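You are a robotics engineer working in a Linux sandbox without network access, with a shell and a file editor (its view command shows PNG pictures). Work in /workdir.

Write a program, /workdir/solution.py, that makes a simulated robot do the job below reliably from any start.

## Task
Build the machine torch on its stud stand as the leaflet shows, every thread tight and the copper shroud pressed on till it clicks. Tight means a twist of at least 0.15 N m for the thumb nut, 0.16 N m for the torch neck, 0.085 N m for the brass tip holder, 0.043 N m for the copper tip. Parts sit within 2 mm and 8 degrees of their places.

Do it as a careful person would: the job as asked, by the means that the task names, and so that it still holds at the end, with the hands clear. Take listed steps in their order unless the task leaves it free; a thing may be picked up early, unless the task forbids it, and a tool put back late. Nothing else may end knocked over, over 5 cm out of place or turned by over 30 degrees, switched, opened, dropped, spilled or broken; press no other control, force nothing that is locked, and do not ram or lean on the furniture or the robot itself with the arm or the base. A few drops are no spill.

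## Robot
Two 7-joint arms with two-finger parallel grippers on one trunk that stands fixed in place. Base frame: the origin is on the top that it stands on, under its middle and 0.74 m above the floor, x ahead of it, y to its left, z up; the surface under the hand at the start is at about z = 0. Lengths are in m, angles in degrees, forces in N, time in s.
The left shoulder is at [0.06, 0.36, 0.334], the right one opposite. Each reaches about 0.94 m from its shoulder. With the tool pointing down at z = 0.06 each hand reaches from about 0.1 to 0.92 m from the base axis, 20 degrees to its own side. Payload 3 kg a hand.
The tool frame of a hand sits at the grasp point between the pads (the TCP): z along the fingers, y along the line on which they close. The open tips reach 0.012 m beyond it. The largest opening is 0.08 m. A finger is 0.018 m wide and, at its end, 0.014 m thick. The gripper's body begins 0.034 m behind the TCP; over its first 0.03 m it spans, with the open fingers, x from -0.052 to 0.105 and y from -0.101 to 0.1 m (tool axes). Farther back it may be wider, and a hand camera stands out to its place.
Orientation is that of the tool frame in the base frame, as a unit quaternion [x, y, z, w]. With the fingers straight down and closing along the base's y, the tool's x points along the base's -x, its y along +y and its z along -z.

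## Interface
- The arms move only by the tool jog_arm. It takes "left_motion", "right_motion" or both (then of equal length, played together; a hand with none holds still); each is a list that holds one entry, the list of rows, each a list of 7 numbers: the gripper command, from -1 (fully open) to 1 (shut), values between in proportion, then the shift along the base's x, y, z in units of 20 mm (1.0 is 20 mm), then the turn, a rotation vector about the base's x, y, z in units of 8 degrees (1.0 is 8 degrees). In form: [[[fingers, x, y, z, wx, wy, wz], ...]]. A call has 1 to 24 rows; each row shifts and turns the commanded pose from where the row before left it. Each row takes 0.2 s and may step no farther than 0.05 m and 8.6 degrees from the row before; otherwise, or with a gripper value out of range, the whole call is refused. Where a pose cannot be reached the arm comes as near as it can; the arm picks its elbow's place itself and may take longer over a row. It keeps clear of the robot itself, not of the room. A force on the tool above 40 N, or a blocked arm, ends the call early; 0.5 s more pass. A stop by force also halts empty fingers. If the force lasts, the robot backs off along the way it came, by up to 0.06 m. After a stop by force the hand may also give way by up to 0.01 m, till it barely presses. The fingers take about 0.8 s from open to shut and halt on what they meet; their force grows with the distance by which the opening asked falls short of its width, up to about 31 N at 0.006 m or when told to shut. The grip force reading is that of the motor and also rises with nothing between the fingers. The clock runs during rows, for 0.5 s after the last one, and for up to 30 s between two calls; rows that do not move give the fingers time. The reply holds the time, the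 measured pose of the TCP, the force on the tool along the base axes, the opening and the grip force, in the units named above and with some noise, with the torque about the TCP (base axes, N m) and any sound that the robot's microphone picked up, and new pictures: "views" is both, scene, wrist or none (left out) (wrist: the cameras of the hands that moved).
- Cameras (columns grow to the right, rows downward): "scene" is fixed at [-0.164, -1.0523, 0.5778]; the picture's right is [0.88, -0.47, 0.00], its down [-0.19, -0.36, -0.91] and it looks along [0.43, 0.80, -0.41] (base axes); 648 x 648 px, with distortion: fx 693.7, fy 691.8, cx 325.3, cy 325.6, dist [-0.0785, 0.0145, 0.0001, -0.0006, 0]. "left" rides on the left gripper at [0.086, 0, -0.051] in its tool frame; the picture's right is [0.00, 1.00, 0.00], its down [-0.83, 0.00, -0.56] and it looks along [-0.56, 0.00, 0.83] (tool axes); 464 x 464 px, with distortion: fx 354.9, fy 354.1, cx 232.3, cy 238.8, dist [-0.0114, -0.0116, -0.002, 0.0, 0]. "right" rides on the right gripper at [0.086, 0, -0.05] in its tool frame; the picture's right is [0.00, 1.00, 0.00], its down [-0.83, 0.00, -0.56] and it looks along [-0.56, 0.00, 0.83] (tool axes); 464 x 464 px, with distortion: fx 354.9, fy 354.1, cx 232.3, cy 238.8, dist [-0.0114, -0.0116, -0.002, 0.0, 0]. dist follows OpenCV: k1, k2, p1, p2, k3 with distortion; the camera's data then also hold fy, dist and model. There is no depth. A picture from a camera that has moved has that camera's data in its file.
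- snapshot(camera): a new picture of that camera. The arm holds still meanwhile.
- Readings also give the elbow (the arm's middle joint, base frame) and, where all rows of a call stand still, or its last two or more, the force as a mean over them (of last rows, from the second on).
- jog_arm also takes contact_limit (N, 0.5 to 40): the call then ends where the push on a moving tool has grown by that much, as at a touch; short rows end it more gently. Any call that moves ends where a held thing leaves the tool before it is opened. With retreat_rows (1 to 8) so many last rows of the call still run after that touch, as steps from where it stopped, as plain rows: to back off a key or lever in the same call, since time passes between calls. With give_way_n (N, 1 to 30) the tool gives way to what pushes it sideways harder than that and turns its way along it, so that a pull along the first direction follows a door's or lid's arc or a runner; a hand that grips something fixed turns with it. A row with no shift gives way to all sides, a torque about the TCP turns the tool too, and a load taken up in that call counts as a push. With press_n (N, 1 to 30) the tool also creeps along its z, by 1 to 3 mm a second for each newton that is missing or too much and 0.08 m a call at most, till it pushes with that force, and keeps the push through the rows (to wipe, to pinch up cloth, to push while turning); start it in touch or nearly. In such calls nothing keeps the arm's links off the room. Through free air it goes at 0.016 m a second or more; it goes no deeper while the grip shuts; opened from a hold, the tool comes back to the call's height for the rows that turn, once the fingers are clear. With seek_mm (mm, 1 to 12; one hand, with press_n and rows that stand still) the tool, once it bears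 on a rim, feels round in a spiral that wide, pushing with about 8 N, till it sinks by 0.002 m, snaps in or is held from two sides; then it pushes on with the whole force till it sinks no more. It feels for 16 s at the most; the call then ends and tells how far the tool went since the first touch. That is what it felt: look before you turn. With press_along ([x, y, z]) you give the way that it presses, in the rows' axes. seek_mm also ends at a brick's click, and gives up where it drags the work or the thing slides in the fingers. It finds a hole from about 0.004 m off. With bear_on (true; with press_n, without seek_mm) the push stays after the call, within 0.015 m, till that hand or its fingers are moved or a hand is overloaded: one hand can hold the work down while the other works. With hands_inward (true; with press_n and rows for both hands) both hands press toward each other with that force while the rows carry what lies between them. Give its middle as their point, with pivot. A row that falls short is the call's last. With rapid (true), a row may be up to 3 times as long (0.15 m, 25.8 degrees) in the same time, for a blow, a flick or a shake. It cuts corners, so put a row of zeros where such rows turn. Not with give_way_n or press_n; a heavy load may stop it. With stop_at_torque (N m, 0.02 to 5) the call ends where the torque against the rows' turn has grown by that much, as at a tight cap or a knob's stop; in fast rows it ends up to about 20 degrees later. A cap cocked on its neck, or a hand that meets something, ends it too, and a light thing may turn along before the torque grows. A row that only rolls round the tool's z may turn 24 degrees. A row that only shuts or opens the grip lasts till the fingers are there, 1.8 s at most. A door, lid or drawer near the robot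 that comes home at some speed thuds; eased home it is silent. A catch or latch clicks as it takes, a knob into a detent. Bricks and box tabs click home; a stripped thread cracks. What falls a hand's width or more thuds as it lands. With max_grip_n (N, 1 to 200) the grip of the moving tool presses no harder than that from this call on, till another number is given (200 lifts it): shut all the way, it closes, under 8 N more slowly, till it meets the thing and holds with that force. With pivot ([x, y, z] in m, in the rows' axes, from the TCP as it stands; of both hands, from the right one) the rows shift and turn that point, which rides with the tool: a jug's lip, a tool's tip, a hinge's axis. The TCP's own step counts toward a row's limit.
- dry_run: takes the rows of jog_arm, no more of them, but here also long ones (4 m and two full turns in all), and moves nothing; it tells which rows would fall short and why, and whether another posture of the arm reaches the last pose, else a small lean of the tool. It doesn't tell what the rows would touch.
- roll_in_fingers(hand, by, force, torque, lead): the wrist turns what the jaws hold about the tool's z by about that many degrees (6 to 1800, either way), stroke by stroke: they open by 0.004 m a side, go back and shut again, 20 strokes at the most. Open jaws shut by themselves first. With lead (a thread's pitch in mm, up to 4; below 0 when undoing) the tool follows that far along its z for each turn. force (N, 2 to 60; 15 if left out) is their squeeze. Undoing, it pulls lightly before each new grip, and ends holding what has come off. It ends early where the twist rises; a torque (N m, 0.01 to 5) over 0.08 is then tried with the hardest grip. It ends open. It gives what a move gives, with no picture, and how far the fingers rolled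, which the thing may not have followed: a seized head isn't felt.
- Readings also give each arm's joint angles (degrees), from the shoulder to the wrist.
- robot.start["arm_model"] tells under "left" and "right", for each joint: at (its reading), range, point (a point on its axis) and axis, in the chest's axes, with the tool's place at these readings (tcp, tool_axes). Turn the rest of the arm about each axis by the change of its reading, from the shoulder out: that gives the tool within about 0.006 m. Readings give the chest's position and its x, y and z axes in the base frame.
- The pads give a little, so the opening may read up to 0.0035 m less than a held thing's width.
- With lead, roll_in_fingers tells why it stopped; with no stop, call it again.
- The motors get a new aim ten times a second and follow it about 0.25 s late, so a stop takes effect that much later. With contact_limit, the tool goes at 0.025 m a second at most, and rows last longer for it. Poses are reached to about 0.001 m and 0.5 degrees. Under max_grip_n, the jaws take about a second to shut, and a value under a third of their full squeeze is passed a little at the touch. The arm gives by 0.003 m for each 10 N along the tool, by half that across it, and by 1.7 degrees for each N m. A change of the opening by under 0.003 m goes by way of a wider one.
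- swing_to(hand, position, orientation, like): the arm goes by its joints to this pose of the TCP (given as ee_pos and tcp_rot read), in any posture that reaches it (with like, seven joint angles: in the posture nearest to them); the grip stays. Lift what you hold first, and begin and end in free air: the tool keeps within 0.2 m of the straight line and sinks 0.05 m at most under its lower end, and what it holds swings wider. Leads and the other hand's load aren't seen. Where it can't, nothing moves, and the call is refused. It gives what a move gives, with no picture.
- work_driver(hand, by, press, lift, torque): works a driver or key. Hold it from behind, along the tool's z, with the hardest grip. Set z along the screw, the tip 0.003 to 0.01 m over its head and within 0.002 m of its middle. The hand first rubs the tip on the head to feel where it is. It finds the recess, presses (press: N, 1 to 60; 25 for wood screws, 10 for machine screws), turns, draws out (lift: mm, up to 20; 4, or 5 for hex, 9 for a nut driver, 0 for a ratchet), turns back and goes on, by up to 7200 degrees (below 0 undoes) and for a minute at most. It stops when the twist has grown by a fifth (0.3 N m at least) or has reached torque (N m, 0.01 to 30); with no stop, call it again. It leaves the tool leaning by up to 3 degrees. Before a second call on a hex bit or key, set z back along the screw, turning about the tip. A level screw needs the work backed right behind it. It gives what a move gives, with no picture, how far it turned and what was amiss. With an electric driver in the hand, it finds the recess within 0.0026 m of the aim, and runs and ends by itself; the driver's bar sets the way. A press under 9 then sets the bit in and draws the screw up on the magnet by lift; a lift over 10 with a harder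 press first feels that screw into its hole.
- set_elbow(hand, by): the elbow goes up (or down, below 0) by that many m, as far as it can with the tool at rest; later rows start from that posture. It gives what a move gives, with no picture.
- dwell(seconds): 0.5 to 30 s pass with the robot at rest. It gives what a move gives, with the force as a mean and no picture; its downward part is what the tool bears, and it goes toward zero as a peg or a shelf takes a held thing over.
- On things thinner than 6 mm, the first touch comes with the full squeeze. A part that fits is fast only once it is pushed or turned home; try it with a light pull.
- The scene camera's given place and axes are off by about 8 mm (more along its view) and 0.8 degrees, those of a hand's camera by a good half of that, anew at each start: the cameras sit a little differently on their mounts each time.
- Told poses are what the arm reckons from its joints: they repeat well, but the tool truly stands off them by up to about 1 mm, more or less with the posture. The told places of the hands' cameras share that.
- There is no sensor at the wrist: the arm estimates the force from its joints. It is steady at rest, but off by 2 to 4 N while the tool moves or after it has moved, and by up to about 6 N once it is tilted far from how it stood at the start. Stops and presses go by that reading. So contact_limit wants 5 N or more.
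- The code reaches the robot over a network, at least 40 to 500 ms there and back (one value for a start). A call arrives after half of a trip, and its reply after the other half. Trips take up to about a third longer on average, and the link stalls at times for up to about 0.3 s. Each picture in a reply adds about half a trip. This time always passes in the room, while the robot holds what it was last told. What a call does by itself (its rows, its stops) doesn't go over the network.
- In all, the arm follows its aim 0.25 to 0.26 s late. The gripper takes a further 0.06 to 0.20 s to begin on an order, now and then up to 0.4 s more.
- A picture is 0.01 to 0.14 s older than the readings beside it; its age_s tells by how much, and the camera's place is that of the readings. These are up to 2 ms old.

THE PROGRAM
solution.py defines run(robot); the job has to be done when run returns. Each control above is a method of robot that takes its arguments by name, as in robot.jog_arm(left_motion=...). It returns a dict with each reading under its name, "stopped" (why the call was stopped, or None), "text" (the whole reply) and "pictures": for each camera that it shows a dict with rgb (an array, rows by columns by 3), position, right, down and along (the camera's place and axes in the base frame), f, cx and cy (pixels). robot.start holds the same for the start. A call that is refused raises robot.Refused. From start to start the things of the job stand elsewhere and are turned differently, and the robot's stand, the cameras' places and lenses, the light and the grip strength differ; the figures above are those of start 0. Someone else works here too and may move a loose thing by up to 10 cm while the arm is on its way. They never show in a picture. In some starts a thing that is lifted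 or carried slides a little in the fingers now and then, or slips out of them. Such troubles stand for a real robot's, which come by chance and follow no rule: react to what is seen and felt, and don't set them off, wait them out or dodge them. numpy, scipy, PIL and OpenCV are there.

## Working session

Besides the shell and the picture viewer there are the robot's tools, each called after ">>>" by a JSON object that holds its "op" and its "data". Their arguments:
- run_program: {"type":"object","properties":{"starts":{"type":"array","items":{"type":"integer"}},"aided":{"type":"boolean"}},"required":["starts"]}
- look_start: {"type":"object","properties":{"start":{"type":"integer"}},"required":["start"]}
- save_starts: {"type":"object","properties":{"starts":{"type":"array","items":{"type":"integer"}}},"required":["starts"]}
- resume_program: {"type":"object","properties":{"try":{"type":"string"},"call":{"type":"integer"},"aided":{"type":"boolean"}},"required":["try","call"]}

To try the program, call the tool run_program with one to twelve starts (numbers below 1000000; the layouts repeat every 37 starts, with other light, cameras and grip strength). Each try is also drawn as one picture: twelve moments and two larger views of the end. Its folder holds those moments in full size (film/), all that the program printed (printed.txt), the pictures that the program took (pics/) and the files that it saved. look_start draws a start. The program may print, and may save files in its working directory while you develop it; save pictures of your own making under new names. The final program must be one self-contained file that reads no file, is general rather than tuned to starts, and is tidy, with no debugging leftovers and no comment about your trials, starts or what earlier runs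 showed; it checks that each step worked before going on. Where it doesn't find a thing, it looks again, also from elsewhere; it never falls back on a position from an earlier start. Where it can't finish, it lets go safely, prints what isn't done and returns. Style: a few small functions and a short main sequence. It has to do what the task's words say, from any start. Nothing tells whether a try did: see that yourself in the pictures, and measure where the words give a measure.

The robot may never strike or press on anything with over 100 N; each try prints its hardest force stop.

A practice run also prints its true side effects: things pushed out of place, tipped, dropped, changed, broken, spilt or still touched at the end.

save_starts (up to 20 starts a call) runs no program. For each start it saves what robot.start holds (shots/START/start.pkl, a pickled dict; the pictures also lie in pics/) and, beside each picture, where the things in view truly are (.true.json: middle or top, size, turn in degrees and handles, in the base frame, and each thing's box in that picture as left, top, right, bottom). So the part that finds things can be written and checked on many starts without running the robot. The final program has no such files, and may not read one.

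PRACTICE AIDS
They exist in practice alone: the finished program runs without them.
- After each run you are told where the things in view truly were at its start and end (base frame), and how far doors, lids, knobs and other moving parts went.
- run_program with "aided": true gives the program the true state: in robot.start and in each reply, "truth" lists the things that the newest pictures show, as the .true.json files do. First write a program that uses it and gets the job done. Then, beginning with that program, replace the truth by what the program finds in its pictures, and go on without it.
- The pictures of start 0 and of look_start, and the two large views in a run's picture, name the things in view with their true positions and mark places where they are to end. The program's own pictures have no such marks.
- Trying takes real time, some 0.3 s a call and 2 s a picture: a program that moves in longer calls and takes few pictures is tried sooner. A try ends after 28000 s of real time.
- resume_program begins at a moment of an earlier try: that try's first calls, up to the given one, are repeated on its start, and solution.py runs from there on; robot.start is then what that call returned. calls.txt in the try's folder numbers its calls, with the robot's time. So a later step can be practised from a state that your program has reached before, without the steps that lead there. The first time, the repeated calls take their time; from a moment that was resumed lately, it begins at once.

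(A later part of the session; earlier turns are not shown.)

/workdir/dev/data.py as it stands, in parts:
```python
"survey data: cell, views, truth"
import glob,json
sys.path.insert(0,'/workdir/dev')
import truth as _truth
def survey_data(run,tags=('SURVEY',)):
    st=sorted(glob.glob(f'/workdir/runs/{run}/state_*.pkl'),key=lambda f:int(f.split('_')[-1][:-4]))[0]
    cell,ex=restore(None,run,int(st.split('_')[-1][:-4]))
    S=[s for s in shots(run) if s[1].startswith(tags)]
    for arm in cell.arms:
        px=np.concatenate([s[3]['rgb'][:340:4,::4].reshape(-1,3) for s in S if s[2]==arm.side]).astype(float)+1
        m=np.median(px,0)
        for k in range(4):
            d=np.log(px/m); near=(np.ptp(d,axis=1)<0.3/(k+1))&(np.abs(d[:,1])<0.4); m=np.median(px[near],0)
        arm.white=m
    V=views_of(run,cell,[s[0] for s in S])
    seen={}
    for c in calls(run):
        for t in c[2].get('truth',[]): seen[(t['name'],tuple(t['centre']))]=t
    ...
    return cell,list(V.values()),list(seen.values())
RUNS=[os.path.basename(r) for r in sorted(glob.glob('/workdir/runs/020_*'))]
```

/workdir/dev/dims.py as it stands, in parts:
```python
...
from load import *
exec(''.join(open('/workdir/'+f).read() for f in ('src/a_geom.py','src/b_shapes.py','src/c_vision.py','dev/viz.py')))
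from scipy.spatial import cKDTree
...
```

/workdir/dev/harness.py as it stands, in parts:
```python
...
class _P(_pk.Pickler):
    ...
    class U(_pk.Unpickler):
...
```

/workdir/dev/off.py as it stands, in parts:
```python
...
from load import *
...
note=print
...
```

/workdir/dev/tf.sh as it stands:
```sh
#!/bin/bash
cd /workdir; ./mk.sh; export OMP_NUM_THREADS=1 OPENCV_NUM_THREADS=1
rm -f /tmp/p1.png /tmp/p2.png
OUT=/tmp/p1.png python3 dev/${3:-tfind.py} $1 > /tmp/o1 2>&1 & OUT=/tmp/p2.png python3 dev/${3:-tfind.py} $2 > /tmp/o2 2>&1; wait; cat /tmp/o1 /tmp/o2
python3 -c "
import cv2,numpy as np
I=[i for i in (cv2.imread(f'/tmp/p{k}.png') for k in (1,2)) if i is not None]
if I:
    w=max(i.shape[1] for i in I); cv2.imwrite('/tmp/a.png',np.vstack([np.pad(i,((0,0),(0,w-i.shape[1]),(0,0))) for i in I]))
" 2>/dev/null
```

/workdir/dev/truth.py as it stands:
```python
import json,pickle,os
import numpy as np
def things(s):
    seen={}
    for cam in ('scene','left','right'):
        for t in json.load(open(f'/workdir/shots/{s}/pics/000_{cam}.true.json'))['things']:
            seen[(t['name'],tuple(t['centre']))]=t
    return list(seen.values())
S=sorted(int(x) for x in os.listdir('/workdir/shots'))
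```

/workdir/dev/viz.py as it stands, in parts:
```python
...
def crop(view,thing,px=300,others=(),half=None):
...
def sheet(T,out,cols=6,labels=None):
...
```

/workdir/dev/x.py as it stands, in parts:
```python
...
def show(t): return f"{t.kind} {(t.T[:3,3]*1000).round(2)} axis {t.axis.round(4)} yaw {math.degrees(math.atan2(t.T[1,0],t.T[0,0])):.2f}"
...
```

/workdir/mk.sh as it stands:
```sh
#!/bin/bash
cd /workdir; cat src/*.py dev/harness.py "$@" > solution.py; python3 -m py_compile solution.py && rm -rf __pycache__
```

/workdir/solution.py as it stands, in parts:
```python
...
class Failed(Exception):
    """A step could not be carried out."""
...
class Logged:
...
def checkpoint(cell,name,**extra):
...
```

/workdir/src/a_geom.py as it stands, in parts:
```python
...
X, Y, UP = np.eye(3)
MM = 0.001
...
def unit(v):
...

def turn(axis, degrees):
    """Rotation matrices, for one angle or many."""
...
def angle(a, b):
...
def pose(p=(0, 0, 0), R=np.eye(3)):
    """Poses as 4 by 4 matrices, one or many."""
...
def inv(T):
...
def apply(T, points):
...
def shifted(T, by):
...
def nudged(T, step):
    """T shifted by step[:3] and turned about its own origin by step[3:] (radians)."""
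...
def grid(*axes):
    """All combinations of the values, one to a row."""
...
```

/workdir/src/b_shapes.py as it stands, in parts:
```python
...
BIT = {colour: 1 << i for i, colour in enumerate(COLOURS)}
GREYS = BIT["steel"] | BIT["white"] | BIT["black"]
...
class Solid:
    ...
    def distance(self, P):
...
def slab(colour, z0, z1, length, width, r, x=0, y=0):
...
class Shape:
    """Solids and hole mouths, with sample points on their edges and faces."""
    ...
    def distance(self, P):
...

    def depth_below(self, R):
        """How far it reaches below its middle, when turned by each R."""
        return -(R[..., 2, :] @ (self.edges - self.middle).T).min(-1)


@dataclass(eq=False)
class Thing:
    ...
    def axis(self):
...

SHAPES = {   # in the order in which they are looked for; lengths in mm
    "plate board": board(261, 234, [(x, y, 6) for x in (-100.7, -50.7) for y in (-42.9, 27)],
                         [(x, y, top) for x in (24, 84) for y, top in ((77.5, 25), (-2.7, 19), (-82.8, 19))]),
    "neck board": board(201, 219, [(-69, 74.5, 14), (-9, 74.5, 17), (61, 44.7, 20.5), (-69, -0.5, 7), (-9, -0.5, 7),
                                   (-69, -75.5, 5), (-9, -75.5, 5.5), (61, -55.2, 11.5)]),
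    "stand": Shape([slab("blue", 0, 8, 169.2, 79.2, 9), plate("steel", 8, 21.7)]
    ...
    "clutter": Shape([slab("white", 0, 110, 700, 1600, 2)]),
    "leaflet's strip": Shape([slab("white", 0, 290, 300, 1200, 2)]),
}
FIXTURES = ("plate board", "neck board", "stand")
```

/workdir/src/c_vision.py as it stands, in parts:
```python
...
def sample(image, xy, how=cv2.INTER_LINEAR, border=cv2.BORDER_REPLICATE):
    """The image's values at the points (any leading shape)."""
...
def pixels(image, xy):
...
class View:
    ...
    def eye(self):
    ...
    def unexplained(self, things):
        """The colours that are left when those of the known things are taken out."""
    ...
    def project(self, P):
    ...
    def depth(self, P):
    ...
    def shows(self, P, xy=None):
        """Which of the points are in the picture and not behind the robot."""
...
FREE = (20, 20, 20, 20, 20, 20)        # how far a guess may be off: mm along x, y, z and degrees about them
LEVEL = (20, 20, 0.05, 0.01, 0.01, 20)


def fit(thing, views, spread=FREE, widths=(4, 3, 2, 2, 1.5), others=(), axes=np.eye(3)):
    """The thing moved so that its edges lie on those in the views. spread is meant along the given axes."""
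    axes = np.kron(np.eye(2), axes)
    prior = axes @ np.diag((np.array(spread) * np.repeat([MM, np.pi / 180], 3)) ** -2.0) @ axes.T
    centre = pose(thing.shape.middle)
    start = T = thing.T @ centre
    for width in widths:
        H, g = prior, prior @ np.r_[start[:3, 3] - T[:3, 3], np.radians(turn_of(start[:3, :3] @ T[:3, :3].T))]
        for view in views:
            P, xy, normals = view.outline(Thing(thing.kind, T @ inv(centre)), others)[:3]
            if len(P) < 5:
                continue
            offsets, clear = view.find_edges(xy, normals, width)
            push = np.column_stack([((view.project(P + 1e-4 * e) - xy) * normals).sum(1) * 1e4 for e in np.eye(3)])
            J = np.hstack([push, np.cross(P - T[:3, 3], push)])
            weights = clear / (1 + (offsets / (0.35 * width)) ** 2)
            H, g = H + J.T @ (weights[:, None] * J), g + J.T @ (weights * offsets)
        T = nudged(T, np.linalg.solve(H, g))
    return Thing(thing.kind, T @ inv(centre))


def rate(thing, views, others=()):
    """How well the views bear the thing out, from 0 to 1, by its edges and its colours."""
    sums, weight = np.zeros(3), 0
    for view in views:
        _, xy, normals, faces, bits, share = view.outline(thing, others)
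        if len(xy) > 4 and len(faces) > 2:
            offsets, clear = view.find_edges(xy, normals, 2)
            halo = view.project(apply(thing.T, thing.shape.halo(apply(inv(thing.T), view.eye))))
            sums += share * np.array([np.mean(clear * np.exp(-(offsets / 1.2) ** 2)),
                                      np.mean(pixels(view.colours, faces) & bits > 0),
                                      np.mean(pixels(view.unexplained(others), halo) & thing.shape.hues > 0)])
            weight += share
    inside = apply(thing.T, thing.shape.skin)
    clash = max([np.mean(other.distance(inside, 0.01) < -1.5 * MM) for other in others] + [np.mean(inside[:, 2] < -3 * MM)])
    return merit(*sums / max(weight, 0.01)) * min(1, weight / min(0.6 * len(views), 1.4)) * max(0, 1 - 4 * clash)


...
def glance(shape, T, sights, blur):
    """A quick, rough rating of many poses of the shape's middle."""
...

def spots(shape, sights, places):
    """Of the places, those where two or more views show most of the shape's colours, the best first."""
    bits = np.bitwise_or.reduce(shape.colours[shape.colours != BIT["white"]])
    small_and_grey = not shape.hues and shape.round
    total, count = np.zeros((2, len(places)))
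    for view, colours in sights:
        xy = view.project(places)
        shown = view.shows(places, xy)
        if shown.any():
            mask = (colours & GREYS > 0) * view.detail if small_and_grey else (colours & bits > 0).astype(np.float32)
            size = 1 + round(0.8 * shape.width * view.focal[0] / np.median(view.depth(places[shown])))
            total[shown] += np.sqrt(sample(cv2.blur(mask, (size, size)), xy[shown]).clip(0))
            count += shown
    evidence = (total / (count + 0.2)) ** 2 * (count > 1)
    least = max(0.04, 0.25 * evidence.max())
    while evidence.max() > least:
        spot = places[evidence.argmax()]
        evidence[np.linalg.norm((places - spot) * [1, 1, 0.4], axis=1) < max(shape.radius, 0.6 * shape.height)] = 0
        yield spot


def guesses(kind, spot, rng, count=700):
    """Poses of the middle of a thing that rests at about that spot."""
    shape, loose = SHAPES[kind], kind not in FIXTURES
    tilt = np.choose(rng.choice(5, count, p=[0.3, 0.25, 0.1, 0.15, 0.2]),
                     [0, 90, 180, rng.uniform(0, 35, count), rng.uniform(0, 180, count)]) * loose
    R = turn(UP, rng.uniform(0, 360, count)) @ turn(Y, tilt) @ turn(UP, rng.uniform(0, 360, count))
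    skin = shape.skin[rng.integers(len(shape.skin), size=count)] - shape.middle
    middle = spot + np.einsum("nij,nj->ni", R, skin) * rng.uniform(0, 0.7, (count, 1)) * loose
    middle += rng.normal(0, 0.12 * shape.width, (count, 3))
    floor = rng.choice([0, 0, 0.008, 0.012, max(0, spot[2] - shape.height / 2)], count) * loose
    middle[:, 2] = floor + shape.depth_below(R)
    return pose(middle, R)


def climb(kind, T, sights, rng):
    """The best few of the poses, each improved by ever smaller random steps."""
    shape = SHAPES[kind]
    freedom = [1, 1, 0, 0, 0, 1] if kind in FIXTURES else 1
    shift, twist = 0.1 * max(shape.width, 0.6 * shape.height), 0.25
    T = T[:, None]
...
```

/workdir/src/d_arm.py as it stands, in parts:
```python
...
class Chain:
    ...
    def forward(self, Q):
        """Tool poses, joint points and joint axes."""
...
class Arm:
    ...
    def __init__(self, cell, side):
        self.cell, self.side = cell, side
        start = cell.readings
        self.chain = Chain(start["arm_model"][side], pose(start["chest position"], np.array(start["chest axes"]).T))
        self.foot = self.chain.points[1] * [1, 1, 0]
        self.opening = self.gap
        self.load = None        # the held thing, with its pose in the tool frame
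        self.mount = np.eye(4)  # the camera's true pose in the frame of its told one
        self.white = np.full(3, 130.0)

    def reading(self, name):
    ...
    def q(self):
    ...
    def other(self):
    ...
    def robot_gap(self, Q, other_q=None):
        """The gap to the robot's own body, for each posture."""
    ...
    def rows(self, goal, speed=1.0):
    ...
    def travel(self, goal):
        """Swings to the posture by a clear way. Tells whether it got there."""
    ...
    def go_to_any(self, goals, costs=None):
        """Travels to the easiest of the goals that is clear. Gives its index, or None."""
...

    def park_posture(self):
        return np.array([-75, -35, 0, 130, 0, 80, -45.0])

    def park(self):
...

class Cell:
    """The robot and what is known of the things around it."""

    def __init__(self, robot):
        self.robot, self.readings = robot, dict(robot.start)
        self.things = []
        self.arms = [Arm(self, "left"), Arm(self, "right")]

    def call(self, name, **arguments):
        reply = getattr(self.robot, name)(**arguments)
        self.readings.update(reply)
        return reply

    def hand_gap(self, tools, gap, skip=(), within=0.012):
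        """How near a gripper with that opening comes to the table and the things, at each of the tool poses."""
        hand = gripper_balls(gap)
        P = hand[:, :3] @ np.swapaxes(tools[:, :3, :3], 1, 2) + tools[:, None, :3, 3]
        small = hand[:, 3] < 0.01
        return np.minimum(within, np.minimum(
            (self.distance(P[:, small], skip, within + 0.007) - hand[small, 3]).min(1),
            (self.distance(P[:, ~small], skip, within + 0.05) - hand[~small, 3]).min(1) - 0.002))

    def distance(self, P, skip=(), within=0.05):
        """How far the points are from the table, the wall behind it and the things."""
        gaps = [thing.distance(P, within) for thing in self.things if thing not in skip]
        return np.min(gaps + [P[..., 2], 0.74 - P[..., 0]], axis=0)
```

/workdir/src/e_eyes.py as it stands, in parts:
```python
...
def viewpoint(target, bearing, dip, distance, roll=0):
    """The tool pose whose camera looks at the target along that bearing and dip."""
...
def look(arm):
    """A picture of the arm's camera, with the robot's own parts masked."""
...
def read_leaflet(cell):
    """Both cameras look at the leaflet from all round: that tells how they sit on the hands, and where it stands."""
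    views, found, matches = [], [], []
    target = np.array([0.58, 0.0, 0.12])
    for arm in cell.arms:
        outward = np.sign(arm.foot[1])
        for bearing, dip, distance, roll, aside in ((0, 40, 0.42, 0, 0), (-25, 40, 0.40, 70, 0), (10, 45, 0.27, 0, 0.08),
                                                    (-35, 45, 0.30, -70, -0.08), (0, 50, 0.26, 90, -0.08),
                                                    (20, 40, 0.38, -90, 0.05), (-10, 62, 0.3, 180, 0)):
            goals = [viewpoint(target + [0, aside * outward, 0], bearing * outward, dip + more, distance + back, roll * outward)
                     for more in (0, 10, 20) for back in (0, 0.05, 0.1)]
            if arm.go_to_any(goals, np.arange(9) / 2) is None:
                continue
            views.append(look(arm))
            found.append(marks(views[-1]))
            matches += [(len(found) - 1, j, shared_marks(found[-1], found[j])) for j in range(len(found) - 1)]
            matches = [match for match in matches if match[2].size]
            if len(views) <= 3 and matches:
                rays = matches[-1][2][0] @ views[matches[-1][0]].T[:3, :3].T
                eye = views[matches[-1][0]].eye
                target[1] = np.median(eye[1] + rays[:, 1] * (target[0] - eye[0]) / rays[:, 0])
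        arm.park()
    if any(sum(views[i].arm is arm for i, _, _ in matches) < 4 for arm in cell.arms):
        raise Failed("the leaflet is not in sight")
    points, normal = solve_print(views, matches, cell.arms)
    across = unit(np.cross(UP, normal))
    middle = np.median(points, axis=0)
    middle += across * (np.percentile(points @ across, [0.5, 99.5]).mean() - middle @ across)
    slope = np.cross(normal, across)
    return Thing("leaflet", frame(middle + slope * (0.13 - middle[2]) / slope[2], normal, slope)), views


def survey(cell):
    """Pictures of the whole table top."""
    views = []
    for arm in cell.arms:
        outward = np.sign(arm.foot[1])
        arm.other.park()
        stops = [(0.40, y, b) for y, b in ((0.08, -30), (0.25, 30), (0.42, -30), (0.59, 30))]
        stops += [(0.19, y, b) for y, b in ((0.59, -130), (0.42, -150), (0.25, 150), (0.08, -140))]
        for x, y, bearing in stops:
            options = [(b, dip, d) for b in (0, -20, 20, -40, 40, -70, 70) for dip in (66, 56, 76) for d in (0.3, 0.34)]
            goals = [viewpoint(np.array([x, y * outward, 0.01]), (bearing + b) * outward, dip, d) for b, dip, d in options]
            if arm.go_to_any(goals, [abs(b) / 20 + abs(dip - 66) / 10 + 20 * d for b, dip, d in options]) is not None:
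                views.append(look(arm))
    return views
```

View /tmp/a.png

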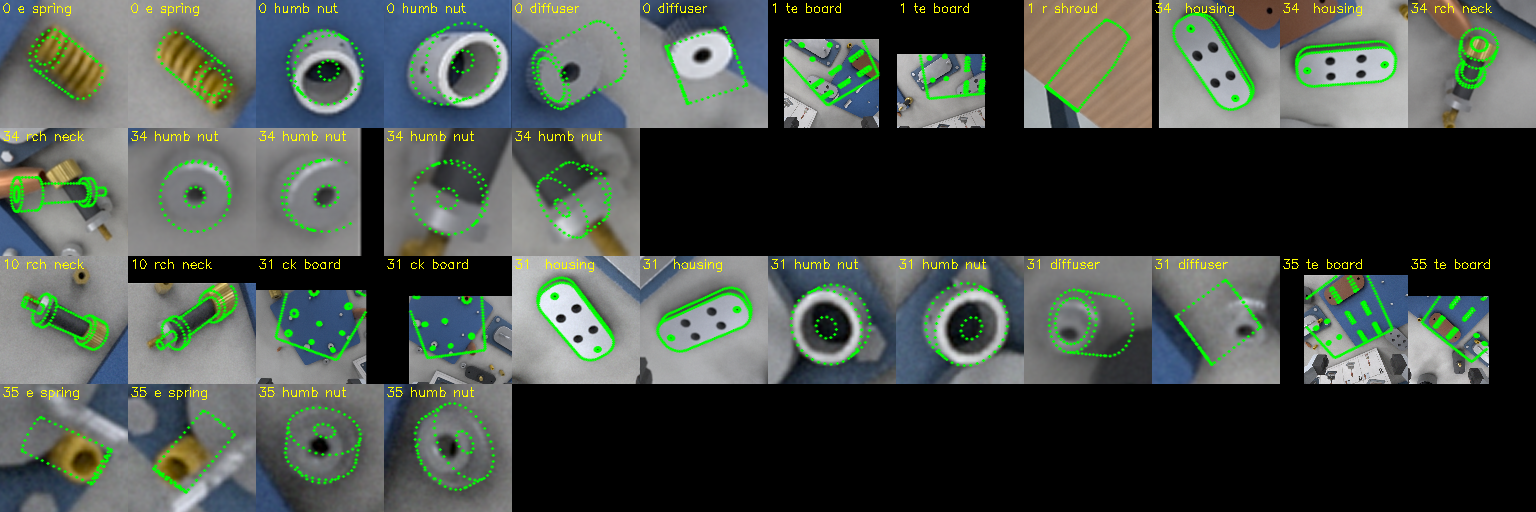

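```bash
cd /workdir && python3 - <<'EOF'
p='src/b_shapes.py'; s=open(p).read()
i=s.index('    def depth_below'); j=s.index('@dataclass(eq=False)')
s=s[:i].rstrip()+'\n\n\n'+s[j:]
s=s.replace('''FIXTURES = ("plate board", "neck board", "stand")''','''FIXTURES = ("plate board", "neck board", "stand")
PLATES = ("insulating plate", "neck plate", "spring housing")
LONG_PARTS = ("copper shroud", "torch neck")
SMALL_PARTS = ("insulator ring", "die spring", "copper tip", "brass tip holder", "thumb nut", "gas diffuser")
TWO_ENDED = ("insulator ring", "die spring", "gas diffuser")   # these go in either way up
COUNTS = {"die spring": 4, "thumb nut": 2}''')
s=s.replace("SHAPES = {   # in the order in which they are looked for; lengths in mm","SHAPES = {   # lengths in mm")
open(p,'w').write(s)
p='src/c_vision.py'; s=open(p).read()
i=s.index('def spots(')
s=s[:i]+'''def spots(shape, sights, places):
    """Of the places, those where two or more views show a patch of the shape's colours, the best first."""
    bits = np.bitwise_or.reduce(shape.colours[shape.colours != BIT["white"]])
    small_and_grey = not shape.hues and shape.round
    total, count = np.zeros((2, len(places)))
    for view, colours in sights:
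        xy = view.project(places)
        shown = view.shows(places, xy)
        if shown.any():
            mask = (colours & GREYS > 0) * view.detail if small_and_grey else (colours & bits > 0).astype(np.float32)
            size = 1 + round(0.8 * shape.width * view.focal[0] / np.median(view.depth(places[shown])))
            patch = cv2.blur(mask, (size, size)) - 0.8 * cv2.blur(mask, (4 * size, 4 * size))
            total[shown] += np.sqrt(sample(patch, xy[shown]).clip(0))
            count += shown
    evidence = (total / (count + 0.2)) ** 2 * (count > 1)
    least = max(0.03, 0.2 * evidence.max(initial=0))
    while evidence.max(initial=0) > least:
        spot = places[evidence.argmax()]
        evidence[np.linalg.norm((places - spot) * [1, 1, 0.4], axis=1) < max(0.8 * shape.radius, 0.5 * shape.height)] = 0
        yield spot


def lowering(shape, spot, things):
    """A function that lowers poses of the shape's middle onto the table or the level things near the spot."""
    cells = (np.arange(100) - 50) * 2 * MM
    floor, heights = grid(spot[1] + cells, spot[0] + cells, [0])[:, [1, 0, 2]], np.zeros(100 * 100, np.float32)
    for thing in things:
        if thing.axis[2] > 0.99 and thing.distance(spot[None], 0.1)[0] < 0.08:
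            local = apply(inv(thing.T), floor) * [1, 1, 0]
            for solid in thing.shape.solids:
                over = solid.distance(local + (solid.z0 + solid.z1) / 2 * UP) < -1.5 * MM
                heights[over] = np.maximum(heights[over], thing.T[2, 3] + solid.z1)
    feet = shape.edges[::1 + len(shape.edges) // 60] - shape.middle

    def lower(T):
        P = apply(T, feet)
        under = pixels(heights.reshape(100, 100), (P[..., :2] - spot[:2]) / (2 * MM) + 50)
        return shifted(T, (under - P[..., 2]).max(1)[:, None] * UP)
    return lower


def attitudes(kind):
    """The ways in which a thing of that kind may rest, and which of them are level."""
    if kind in FIXTURES:
        tilts = [(0, 0, yaw) for yaw in range(0, 360, 12)]
    elif kind in PLATES:
        tilts = [(tilt, way, yaw) for tilt, way in ((0, 0), (20, 0), (20, 90), (20, 180), (20, 270)) for yaw in range(0, 180, 15)]
    else:
        ends = (0,) if kind in TWO_ENDED else (0, 180)
        tilts = [(end, 0, yaw) for end in ends for yaw in range(0, 60, 60 if SHAPES[kind].round else 20)]
        tilts += [(90, 90, yaw) for yaw in range(0, 180 * len(ends), 15)]
        tilts += [(abs(end - tilt), 0, yaw + tilt) for end in ends for tilt in (30, 60) for yaw in range(0, 360, 60)]
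    tilt, way, yaw = np.array(tilts, float).T
    return turn(UP, yaw + way) @ turn(Y, tilt) @ turn(UP, -way), tilt % 90 == 0


def climb(kind, spot, sights, others):
    """The few likeliest resting poses of the middle near the spot: the best of a grid, bettered by ever smaller steps."""
    shape, rng = SHAPES[kind], np.random.default_rng(0)
    lower = lowering(shape, spot, [] if kind in FIXTURES else others)
    R, level = attitudes(kind)
    shift, twist = 0.11 * shape.width, 0.16
    along = np.abs(R[:, :, 2] * shape.height + R[:, :, 0] * (2 * shape.radius - shape.width))
    offsets = grid(np.arange(-2, 3), np.arange(-2, 3), [0]) * 1.4 * shift + np.linspace(-0.4, 0.4, 25)[rng.permutation(25), None] * (
        R[:, None, :, 2] * max(0, shape.height - shape.width) + R[:, None, :, 0] * (2 * shape.radius - shape.width) * (kind in PLATES))
    T = pose(spot + offsets, R[:, None])
    for keep in (20, 16, 12, 9, 7, 5, 4, 4):
        T = lower(T.reshape(-1, 4, 4)).reshape(T.shape)
        ratings = glance(shape, T.reshape(-1, 4, 4), sights, 0.6 * shift).reshape(T.shape[:2])
        order = np.argsort(-ratings.max(1) * np.where(level, 1, 0.9))[:keep]
        best, level = T[order, ratings.argmax(1)[order]], level[order]
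        steps = rng.normal(0, 1, (len(best), 16, 6)) * np.repeat([shift, twist], 3) * (np.arange(16) > 0)[:, None]
        steps[level, :, 3:5] = 0
        R = Rotation.from_rotvec(steps[..., 3:].reshape(-1, 3)).as_matrix().reshape(-1, 16, 3, 3)
        T = pose(best[:, None, :3, 3] + steps[..., :3], R @ best[:, None, :3, :3])
        shift, twist = max(0.62 * shift, 0.3 * MM), 0.72 * twist
    return best


def refit(thing, views, others):
    """The thing fitted to the views and rated: level, unless it clearly fits better at a slant."""
    tilt, middle = angle(thing.axis, UP), pose(thing.shape.middle)
    slant = 90 * round(tilt / 90) - tilt
    options = []
    if abs(slant) < 15:
        levelled = nudged(thing.T @ middle, np.r_[0, 0, 0, unit(np.cross(UP, thing.axis)) * math.radians(slant)])
        options.append((fit(Thing(thing.kind, levelled @ inv(middle)), views, LEVEL), 1))
    if thing.kind not in FIXTURES:
        options.append((fit(thing, views), 0.9))
    for option, odds in options:
        option.score = rate(option, views, others) * odds
    return max((option for option, _ in options), key=lambda option: option.score)


def settle_on(kind, middles, views, others):
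    """The best thing that comes of these poses of its middle, or of turning the best of them about."""
    shape = SHAPES[kind]
    distinct = [T for i, T in enumerate(middles) if not any(
        np.linalg.norm(T[:3, 3] - U[:3, 3]) < 2 * MM and angle(T[:3, 2], U[:3, 2]) < 10
        and (shape.round or angle(T[:3, 0], U[:3, 0]) < 5) for U in middles[:i])]
    things = [refit(Thing(kind, T @ pose(-shape.middle)), views, others) for T in distinct[:3]]
    best = max(things, key=lambda thing: thing.score)
    flips = [turn(UP, a) for a in (90, 180, 270)] if kind in FIXTURES else [turn(X, 180)] * (kind not in PLATES + TWO_ENDED)
    things += [refit(Thing(kind, best.T @ pose(shape.middle, R) @ pose(-shape.middle)), views, others) for R in flips]
    return max(things, key=lambda thing: thing.score)


def nearest_views(views, point):
    return sorted((view for view in views if view.shows(point[None])[0]), key=lambda view: np.linalg.norm(view.eye - point))[:4]


def candidates(kind, views, known, tries):
    """Things of that kind that the views may show besides the known ones."""
    shape, sights = SHAPES[kind], {view: view.unexplained(known) for view in views}
    step = max(3 * MM, shape.width / 8)
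    heights = [0.01] if kind in FIXTURES else np.arange(0.006, max(shape.height / 2, shape.width / 2) + 0.02, 0.01)
    eyes = np.array([view.eye for view in views])
    places = grid(np.arange(0.06, 0.62, step), np.arange(eyes[:, 1].min() - 0.2, eyes[:, 1].max() + 0.2, step), heights)
    for arm in views[0].arm.cell.arms:
        places = places[np.hypot(*(places - arm.foot)[:, :2].T) > 0.095].astype(np.float32)
    for spot, _ in zip(spots(shape, sights.items(), places), range(tries)):
        close = nearest_views(views, spot)
        near = [thing for thing in known if thing.distance(spot[None], 0.2)[0] < 0.1 + shape.radius]
        yield settle_on(kind, climb(kind, spot, [(view, sights[view]) for view in close], near), close, near)


def lacking(kind, known):
    return COUNTS.get(kind, 1) - sum(thing.kind == kind for thing in known)


def take_stock(views, known):
    """Adds to the known things those missing ones that the views show. Where kinds compete, the best fit wins."""
    for group in (FIXTURES, FIXTURES, PLATES, LONG_PARTS, SMALL_PARTS, PLATES + LONG_PARTS + SMALL_PARTS):
        found = [thing for kind in group if lacking(kind, known) for thing in candidates(kind, views, known, lacking(kind, known) + 2)]
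        for thing in sorted(found, key=lambda thing: -thing.score):
            note('   cand', thing.kind, round(thing.score, 2), thing.middle.round(3), round(angle(thing.axis, UP)))
            if lacking(thing.kind, known) and thing.score > LIKELY and rate(thing, nearest_views(views, thing.middle), known) > LIKELY:
                known.append(thing)
'''
s=s.replace("    along = np.abs(R[:, :, 2] * shape.height + R[:, :, 0] * (2 * shape.radius - shape.width))\n","")
s=s.replace("LEVEL = (20, 20, 0.05, 0.01, 0.01, 20)","LEVEL = (20, 20, 0.3, 0.001, 0.001, 20)\nLIKELY = 0.25                          # the least rating of a thing that is taken to be there")
s=s.replace("min(1, weight / min(0.6 * len(views), 1.4))","min(1, weight / np.clip(0.6 * len(views), 0.6, 1.4))")
open(p,'w').write(s)
EOF
cat > dev/tfind.py <<'EOF'
exec(open('/workdir/dev/off.py').read()); exec(open('/workdir/dev/data.py').read())
T=[]; labs=[]; C=[]
def note(*a): C.append(a[1:])
for run in [r for r in RUNS if len(sys.argv)<2 or r.split('start')[1] in sys.argv[1].split(',')]:
    cell,V,TR=survey_data(run); known=[cell.things[0]]; t00=time.process_time(); line=[]; C.clear()
    take_stock(V,known)
    for kind in list(SHAPES)[:14]:
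        ts=[t for t in known if t.kind==kind]; line.append(kind.split()[-1][:5])
        if lacking(kind,known): line.append(f'!!MISSING{lacking(kind,known)}')
        for t in ts:
            tr=min([x for x in TR if x['name'].endswith(kind)] or [dict(centre=t.middle,tilt=0)],key=lambda x:np.linalg.norm(x['centre']-t.middle))
            d=np.linalg.norm((tr['centre']-t.middle)*[1,1,0.5])*1000; tilt=angle(t.axis,UP); e=abs(tilt-tr['tilt'])
            if kind in TWO_ENDED: e=min(e,abs(180-tilt-tr['tilt']))
            bad=d>5 or e>12 or t.score<0.3
            line.append(f"{t.score*100:.0f}"+(f" !!d={d:.0f} t{tilt:.0f}/{tr['tilt']}" if bad else ''))
            if bad:
                for v in nearest_views(V,t.middle)[:2]: T.append(crop(v,t,128)); labs.append(run[9:]+' '+kind[-8:])
        ru=[c[1] for c in C if c[0]==kind and all(np.linalg.norm(c[2]-t.middle)>0.012 for t in ts)]
        if ru and max(ru)>0.25: line.append(f'[{max(ru)*100:.0f}]')
    print(run[9:],f'{time.process_time()-t00:.0f}s',' '.join(line),flush=True)
if T: sheet(T,os.environ.get('OUT','/tmp/a.png'),12,labs)
EOF
dev/tf.sh 0,34,1,8 10,27,31,35
```

```text
0 20s board 44 board 63 stand 62 plate 68 plate 57 housi 78 shrou 63 neck 61 ring 67 sprin 63 57 56 46 !!d=2 t52/90 tip 75 holde 53 [31] nut 37 37 [42] diffu 68 [38]
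1 19s board 56 board 55 stand 72 plate 73 plate 73 housi 81 shrou 79 neck 73 ring 86 sprin 71 70 54 51 [42] tip 74 holde 43 [27] nut 55 55 diffu 61 [40]
34 19s board 55 board 44 stand 65 plate 67 plate 63 housi 68 shrou 59 neck !!MISSING1 ring 62 sprin 64 61 58 48 [43] tip 63 holde 63 [38] nut 31 30 diffu 66 [30]
8 18s board 40 board 60 stand 61 plate 62 plate 59 [29] housi 58 shrou 64 [26] neck 58 ring 65 sprin 51 48 47 42 [38] tip 59 holde 78 nut 58 45 diffu 51 [42]
10 19s board 36 board 62 stand 64 plate 68 plate 64 housi 80 shrou 64 neck 45 ring 71 sprin 67 65 62 61 [57] tip 61 holde 57 [31] nut 31 30 [32] diffu 33 !!d=257 t90/0 [31]
27 21s board !!MISSING1 board 65 stand 59 plate 67 plate 55 housi 45 shrou 69 [26] neck 67 ring 73 sprin 62 61 41 39 tip 62 holde 44 [31] nut 66 41 !!d=4 t19/0 diffu 70 [44]
31 19s board 55 board 47 stand 66 plate 76 plate 65 housi 66 shrou 62 neck 57 ring 67 sprin 71 60 55 53 [38] tip 68 holde 73 nut 49 48 [39] diffu 35 !!d=350 t76/0
35 20s board !!MISSING1 board 59 stand 65 plate 58 plate 64 [32] housi 75 [31] shrou 57 neck 61 ring 66 sprin 67 60 60 58 [56] tip 66 holde 46 [31] nut 72 72 [34] diffu 41 !!d=38 t23/90 [31]
```

View /tmp/a.png

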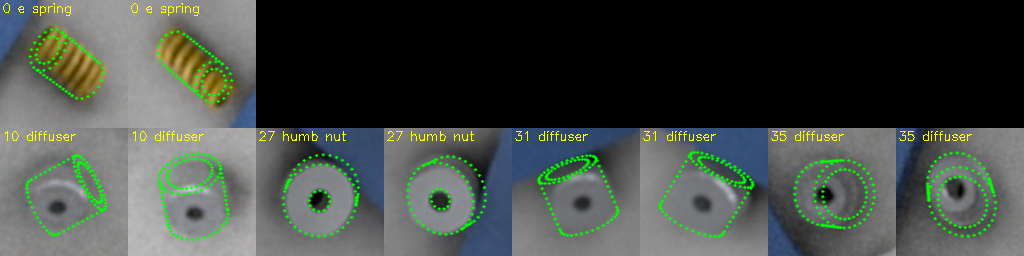

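```bash
cd /workdir && cat > dev/dbg.py <<'EOF'
exec(open('/workdir/dev/off.py').read()); exec(open('/workdir/dev/data.py').read())
T=[]; labs=[]
def note(*a): pass
for arg in sys.argv[1].split(','):
    st,kind=arg.split(':'); kind=[k for k in SHAPES if kind.replace('_',' ') in k][0]
    cell,V,TR=survey_data([r for r in RUNS if r.endswith('start'+st)][0]); known=[cell.things[0]]
    if kind not in FIXTURES: take_stock(V,known)
    known=[t for t in known if t.kind!=kind and (t.kind not in SMALL_PARTS)]
    tr=[x for x in TR if x['name'].endswith(kind)]; print(st,kind,[(x['centre'],x['tilt'],x['yaw']) for x in tr])
    oc=climb
    def climb(k,spot,*a): print('  spot',spot.round(3),end=' '); return oc(k,spot,*a)
    for t in candidates(kind,V,known,5):
        print(round(t.score,2),t.middle.round(3),round(angle(t.axis,UP)))
        for v in nearest_views(V,t.middle)[:2]: T.append(crop(v,t,128)); labs.append(f'{st} {t.score:.2f}')
    climb=oc
    c=np.array(tr[0]['centre'])
    for v in nearest_views(V,c)[:2]:
        p=v.project(c).astype(int); u=v.unexplained(known); im=np.dstack([(u&GREYS>0)*v.detail*255,(u&SHAPES[kind].hues>0)*255,v.rgb[...,1]]).astype('uint8'); h=40 if kind not in FIXTURES else 230
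        T.append(cv2.resize(np.pad(im,((240,240),(240,240),(0,0)))[p[1]+240-h:p[1]+240+h,p[0]+240-h:p[0]+240+h],(128,128))); labs.append('')
    while len(T)%12: T.append(T[0]*0); labs.append('')
sheet(T,os.environ.get('OUT','/tmp/a.png'),12,labs)
EOF
dev/tf.sh 10:diffuser,35:diffuser,27:plate_board 34:torch,35:plate_board,0:die dbg.py
```

```text
10 gas diffuser [([0.303, -0.152, 0.018], 0, 94.0)]
  spot [ 0.18  -0.08   0.006] 0.31 [ 0.185 -0.081  0.01 ] 90
  spot [ 0.189 -0.08   0.016] 0.31 [ 0.185 -0.081  0.009] 93
  spot [ 0.471 -0.347  0.006] 0.33 [ 0.467 -0.35   0.01 ] 90
  spot [ 0.462 -0.35   0.016] 0.33 [ 0.467 -0.35   0.01 ] 90
  spot [ 0.186 -0.089  0.006] 0.32 [ 0.186 -0.08   0.01 ] 90
35 gas diffuser [([0.354, -0.204, 0.01], 90, -3.0)]
  spot [ 0.366 -0.338  0.026] 0.31 [ 0.366 -0.338  0.021] 90
  spot [ 0.315 -0.212  0.016] 0.41 [ 0.316 -0.207  0.017] 23
  spot [ 0.369 -0.347  0.016] 0.3 [ 0.366 -0.338  0.021] 90
  spot [ 0.354 -0.206  0.016] 0.54 [ 0.353 -0.204  0.01 ] 90
  spot [ 0.312 -0.203  0.026] 0.41 [ 0.316 -0.207  0.017] 23
27 plate board [([0.292, 0.219, 0.013], 0, -90.0)]
  spot [ 0.323 -0.276  0.01 ] 0.17 [ 0.289 -0.247  0.012] 0
  spot [0.323 0.163 0.01 ] 0.21 [0.295 0.219 0.013] 0
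  spot [0.236 0.28  0.01 ] 0.18 [0.293 0.219 0.013] 0
  spot [0.411 0.28  0.01 ] 0.12 [0.323 0.193 0.013] 0
  spot [ 0.206 -0.363  0.01 ] 0.2 [ 0.32  -0.257  0.013] 0
34 torch neck [([0.392, -0.011, 0.027], 71, 92.0)]
  spot [ 0.36  -0.015  0.016] 0.2 [ 0.389 -0.005  0.015] 91
  spot [0.257 0.028 0.026] 0.06 [0.253 0.007 0.05 ] 43
  spot [ 0.199 -0.648  0.006] 0.06 [ 0.173 -0.653  0.014] 90
  spot [ 0.403 -0.008  0.026] 0.24 [ 0.389 -0.006  0.033] 62
  spot [ 0.418 -0.09   0.056] 0.05 [ 0.429 -0.088  0.042] 35
35 plate board [([0.342, 0.165, 0.013], 0, -90.0)]
  spot [ 0.294 -0.305  0.01 ] 0.18 [ 0.327 -0.345  0.012] 0
  spot [0.352 0.192 0.01 ] 0.11 [0.394 0.172 0.012] 0
  spot [0.352 0.046 0.01 ] 0.11 [0.33  0.14  0.012] 0
  spot [ 0.382 -0.422  0.01 ] 0.15 [ 0.301 -0.347  0.012] 0
  spot [ 0.206 -0.422  0.01 ] 0.16 [ 0.297 -0.314  0.012] 0
0 die spring [([0.322, -0.132, 0.02], 0, -14.0), ([0.383, 0.202, 0.024], 0, 79.0), ([0.311, 0.112, 0.024], 0, -133.0), ([0.241, 0.251, 0.006], 90, -4.0)]
  spot [0.24  0.252 0.006] 0.43 [0.242 0.248 0.012] 22
  spot [0.384 0.204 0.026] 0.56 [0.382 0.202 0.023] 0
  spot [0.312 0.111 0.016] 0.57 [0.31  0.112 0.023] 0
  spot [0.246 0.246 0.026] 0.46 [0.241 0.25  0.01 ] 52
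  spot [ 0.318 -0.135  0.016] 0.63 [ 0.32  -0.133  0.019] 0
```

View /tmp/a.png

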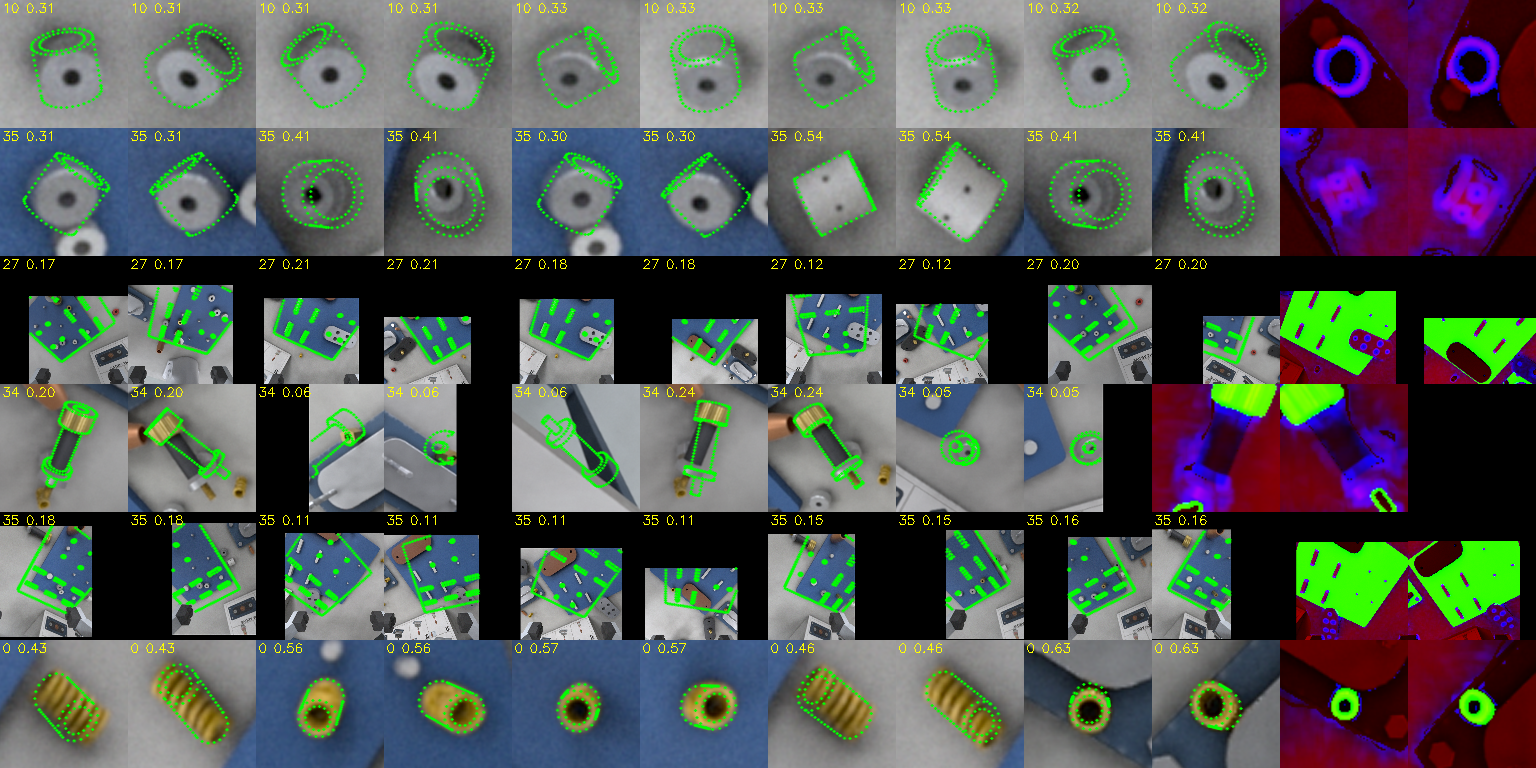

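```bash
cd /workdir && python3 - <<'EOF'
p='src/e_eyes.py'; s=open(p).read()
i=s.index('def survey(')
s=s[:i]+'''def table_colour(views):
    """The commonest colour in the views."""
    rgb = np.concatenate([view.rgb[:340:4, ::4].reshape(-1, 3) for view in views]) + 1.0
    colour = np.median(rgb, axis=0)
    for tolerance in (0.3, 0.15, 0.1, 0.07):
        off = np.log(rgb / colour)
        colour = np.median(rgb[(np.ptp(off, axis=1) < tolerance) & (np.abs(off[:, 1]) < 0.4)], axis=0)
    return colour


def look_at(arm, target, bearing, dip, distance):
    """A view of the target from about that side, as a list; empty if the arm finds no place for it."""
    options = grid(np.array([0, -25, 25]), np.array([0, -12, 12]), np.array([0, 0.04]), np.arange(0, 360, 45))
    goals = [viewpoint(target, bearing + b, dip + d, distance + back, roll) for b, d, back, roll in options]
    return [] if arm.go_to_any(goals, np.abs(options) @ [0.04, 0.08, 20, 0]) is None else [look(arm)]


def survey(cell, offset=0.0):
    """Pictures of the whole table top, in two rows."""
    views = []
    for arm in sorted(cell.arms, key=lambda arm: -arm.q[0]):
        arm.other.make_room(arm.foot * 0.2 + 0.3 * X)
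        side, own = np.sign(arm.foot[1]), []
        for x, bearing, ys in ((0.39, 0, np.arange(4)), (0.22, 180, np.arange(4)[::-1] + 0.5 * side)):
            for y in side * (0.08 + 0.16 * ys) + offset - 0.04:
                own += look_at(arm, np.array([x, y, 0.01]), bearing, 66, 0.29)
        arm.white = table_colour(own) if arm.white is None else arm.white
        views += own
    return views
'''
s=s.replace("        arm.park()\n","        arm.make_room(target)\n")
s=s.replace("    for arm in cell.arms:\n        outward = np.sign(arm.foot[1])\n        for bearing, dip","    for arm in cell.arms:\n        arm.other.make_room(target)\n        outward = np.sign(arm.foot[1])\n        for bearing, dip").replace("        arm.make_room(target)\n    if any","    if any")
open(p,'w').write(s)
p='src/d_arm.py'; s=open(p).read()
s=s.replace("        self.white = np.full(3, 130.0)\n","        self.white = None       # the table's colour, as the camera sees it\n")
i=s.index('    def park_posture'); j=s.index('class Cell')
s=s[:i]+'''    def rest(self, point):
        """A posture that is out of the way while the other arm works at the point."""
        toward = math.degrees(math.atan2(point[1] - self.foot[1], point[0] - self.foot[0])) * self.chain.axes[0, 2]
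        return np.array([np.clip(toward - 110, -150, -50), -5, 0, 125, 0, 60, -45])

    def make_room(self, point):
        rest = self.rest(point)
        if np.abs(self.q - rest)[1:4].max() > 15 or self.q[0] > rest[0] + 12:
            if not self.travel(np.r_[rest[:6], self.q[6]]) and not self.travel(rest):
                raise Failed(f"the {self.side} arm finds no way to its resting place")


'''+s[j:]
open(p,'w').write(s)
p='src/b_shapes.py'; s=open(p).read()
s=s.replace("""    "leaflet's strip": Shape([slab("white", 0, 290, 300, 1200, 2)]),""","""    "leaflet's strip": Shape([slab("white", 0, 290, 300, 1200, 2)]),""")
open(p,'w').write(s)
p='src/c_vision.py'; s=open(p).read()
s=s.replace("< max(0.8 * shape.radius, 0.5 * shape.height)] = 0","< max(min(1.7 * shape.radius, 0.06), 0.7 * shape.height)] = 0")
s=s.replace("def fit(thing, views, spread=FREE, widths=(4, 3, 2, 2, 1.5), others=(), axes=np.eye(3)):","def fit(thing, views, spread=FREE, others=(), axes=np.eye(3)):")
s=s.replace("    for width in widths:\n","    size = max(thing.shape.radius, thing.shape.height)\n    for width in (14, 9, 6, 6, 4, 3, 2, 2, 1.5)[0 if size > 0.09 else 2 if size > 0.05 else 4:]:\n")
open(p,'w').write(s)
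EOF
cat > dev/e7.py <<'EOF'
def run(robot):
    robot=Logged(robot); cell=Cell(robot); clutter=Thing('clutter',pose([0.3,0,0])); cell.things=[clutter,Thing("leaflet's strip",pose([0.66,0,0]))]
    note('CAL'); leaflet,views=read_leaflet(cell)
    cell.things=[leaflet,clutter]
    note('SURVEY'); survey(cell); checkpoint(cell,'survey')
EOF
cat runs/020_start0/solution.py | grep -n "room over" ; ./mk.sh dev/e7.py; python3 - <<'EOF'
exec(open('/workdir/dev/off.py').read())
import truth
L=[[t for t in truth.things(s) if t['name']=='leaflet'] for s in truth.S]
for l in L[:37]:
    if l: print(l[0]['centre'],l[0]['size'],l[0]['yaw'],l[0]['tilt'],end=' | ')
st=pickle.load(open('/workdir/shots/0/start.pkl','rb'))
class R: start=st
c=Cell(R)
print()
for a in c.arms:
    for p in ([0.3,0,0],[0.58,0,0],a.foot+[0.13,0,0]): q=a.rest(np.array(p)); print(a.side,q,a.chain.forward(q)[0][0][:3,3],a.robot_gap(q))
EOF
```

```text
270:    "room over the table": Shape([slab("", 0, 110, 700, 1600, 2), slab("", 110, 290, 300, 1200, 2, x=270)]),
869:    robot=Logged(robot); cell=Cell(robot); cell.things=[Thing('room over the table',pose([0.3,0,0]))]
[0.595, -0.105, 0.133] [0.42, 0.193, 0.265] -85.0 0 | [0.605, 0.034, 0.133] [0.42, 0.193, 0.265] -97.0 0 | [0.629, -0.126, 0.133] [0.42, 0.193, 0.265] -99.0 0 | [0.619, -0.053, 0.133] [0.42, 0.193, 0.265] -89.0 0 | [0.618, -0.136, 0.133] [0.42, 0.193, 0.265] -85.0 0 | [0.62, 0.034, 0.133] [0.42, 0.193, 0.265] -87.0 0 | [0.619, -0.021, 0.133] [0.42, 0.193, 0.265] -94.0 0 | [0.616, -0.075, 0.133] [0.42, 0.193, 0.265] -86.0 0 | [0.613, -0.15, 0.133] [0.42, 0.193, 0.265] -91.0 0 | [0.631, -0.247, 0.133] [0.42, 0.193, 0.265] -88.0 0 | [0.626, -0.152, 0.133] [0.42, 0.193, 0.265] -87.0 0 | [0.616, -0.265, 0.133] [0.42, 0.193, 0.265] -89.0 0 | [0.622, 0.009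, 0.133] [0.42, 0.193, 0.265] -92.0 0 | [0.632, -0.001, 0.133] [0.42, 0.193, 0.265] -99.0 0 | [0.621, 0.003, 0.133] [0.42, 0.193, 0.265] -92.0 0 | [0.615, -0.211, 0.133] [0.42, 0.193, 0.265] -87.0 0 | [0.624, -0.078, 0.133] [0.42, 0.193, 0.265] -87.0 0 | [0.616, 0.017, 0.133] [0.42, 0.193, 0.265] -99.0 0 | [0.628, 0.066, 0.133] [0.42, 0.193, 0.265] -84.0 0 | [0.622, -0.139, 0.133] [0.42, 0.193, 0.265] -83.0 0 | [0.581, 0.041, 0.133] [0.42, 0.193, 0.265] -85.0 0 | [0.627, -0.015, 0.133] [0.42, 0.193, 0.265] -83.0 0 | [0.596, 0.12, 0.133] [0.42, 0.193, 0.265] -89.0 0 | [0.635, 0.037, 0.133] [0.42, 0.193, 0.265] -94.0 0 | [0.547, -0.085, 0.133] [0.42, 0.193, 0.265] -95.0 0 | [0.635, -0.123, 0.133] [0.42, 0.193, 0.265] -82.0 0 | [0.559, -0.028, 0.133] [0.42, 0.193, 0.265] -94.0 0 | [0.636, 0.032, 0.133] [0.42, 0.193, 0.265] -88.0 0 | [0.619, 0.035, 0.133] [0.42, 0.193, 0.265] -90.0 0 | [0.613, 0.069, 0.133] [0.42, 0.193, 0.265] -89.0 0 | [0.614, -0.095, 0.133] [0.42, 0.193, 0.265] -91.0 0 | [0.63, 0.088, 0.133] [0.42, 0.193, 0.265] -87.0 0 | [0.62, -0.045, 0.133] [0.42, 0.193, 0.265] -102.0 0 | [0.593, -0.11, 0.133] [0.42, 0.193, 0.265] -91.0 0 | [0.633, 0.003, 0.133] [0.42, 0.193, 0.265] -98.0 0 | [0.595, -0.105, 0.133] [0.42, 0.193, 0.265] -85.0 0 | 
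left [-53.7189  -5.       0.     125.       0.      60.     -45.    ] [0.3653 0.7763 0.3284] [0.2561]
left [-75.3254  -5.       0.     125.       0.      60.     -45.    ] [0.1905 0.8595 0.3284] [0.2541]
left [-110.   -5.    0.  125.    0.   60.  -45.] [-0.117   0.8451  0.3284] [0.2571]
right [-53.6613  -5.       0.     125.       0.      60.     -45.    ] [ 0.3664 -0.7761  0.3285] [0.2566]
right [-75.2843  -5.       0.     125.       0.      60.     -45.    ] [ 0.1916 -0.8596  0.3285] [0.2545]
right [-110.   -5.    0.  125.    0.   60.  -45.] [-0.1163 -0.8456  0.3285] [0.2576]
```

```bash
cd /workdir && sed -i 's/-150, -50), -5, 0, 125, 0, 60, -45\])/-150, -50), 0, 0, 135, 0, 45, -45])/' src/d_arm.py && sed -i 's/pose(\[0.66,0,0\])/pose([0.57,0,0])/' dev/e7.py && ./mk.sh dev/e7.py && grep -n "135, 0, 45" solution.py
```

```text
978:        return np.array([np.clip(toward - 110, -150, -50), 0, 0, 135, 0, 45, -45])
```

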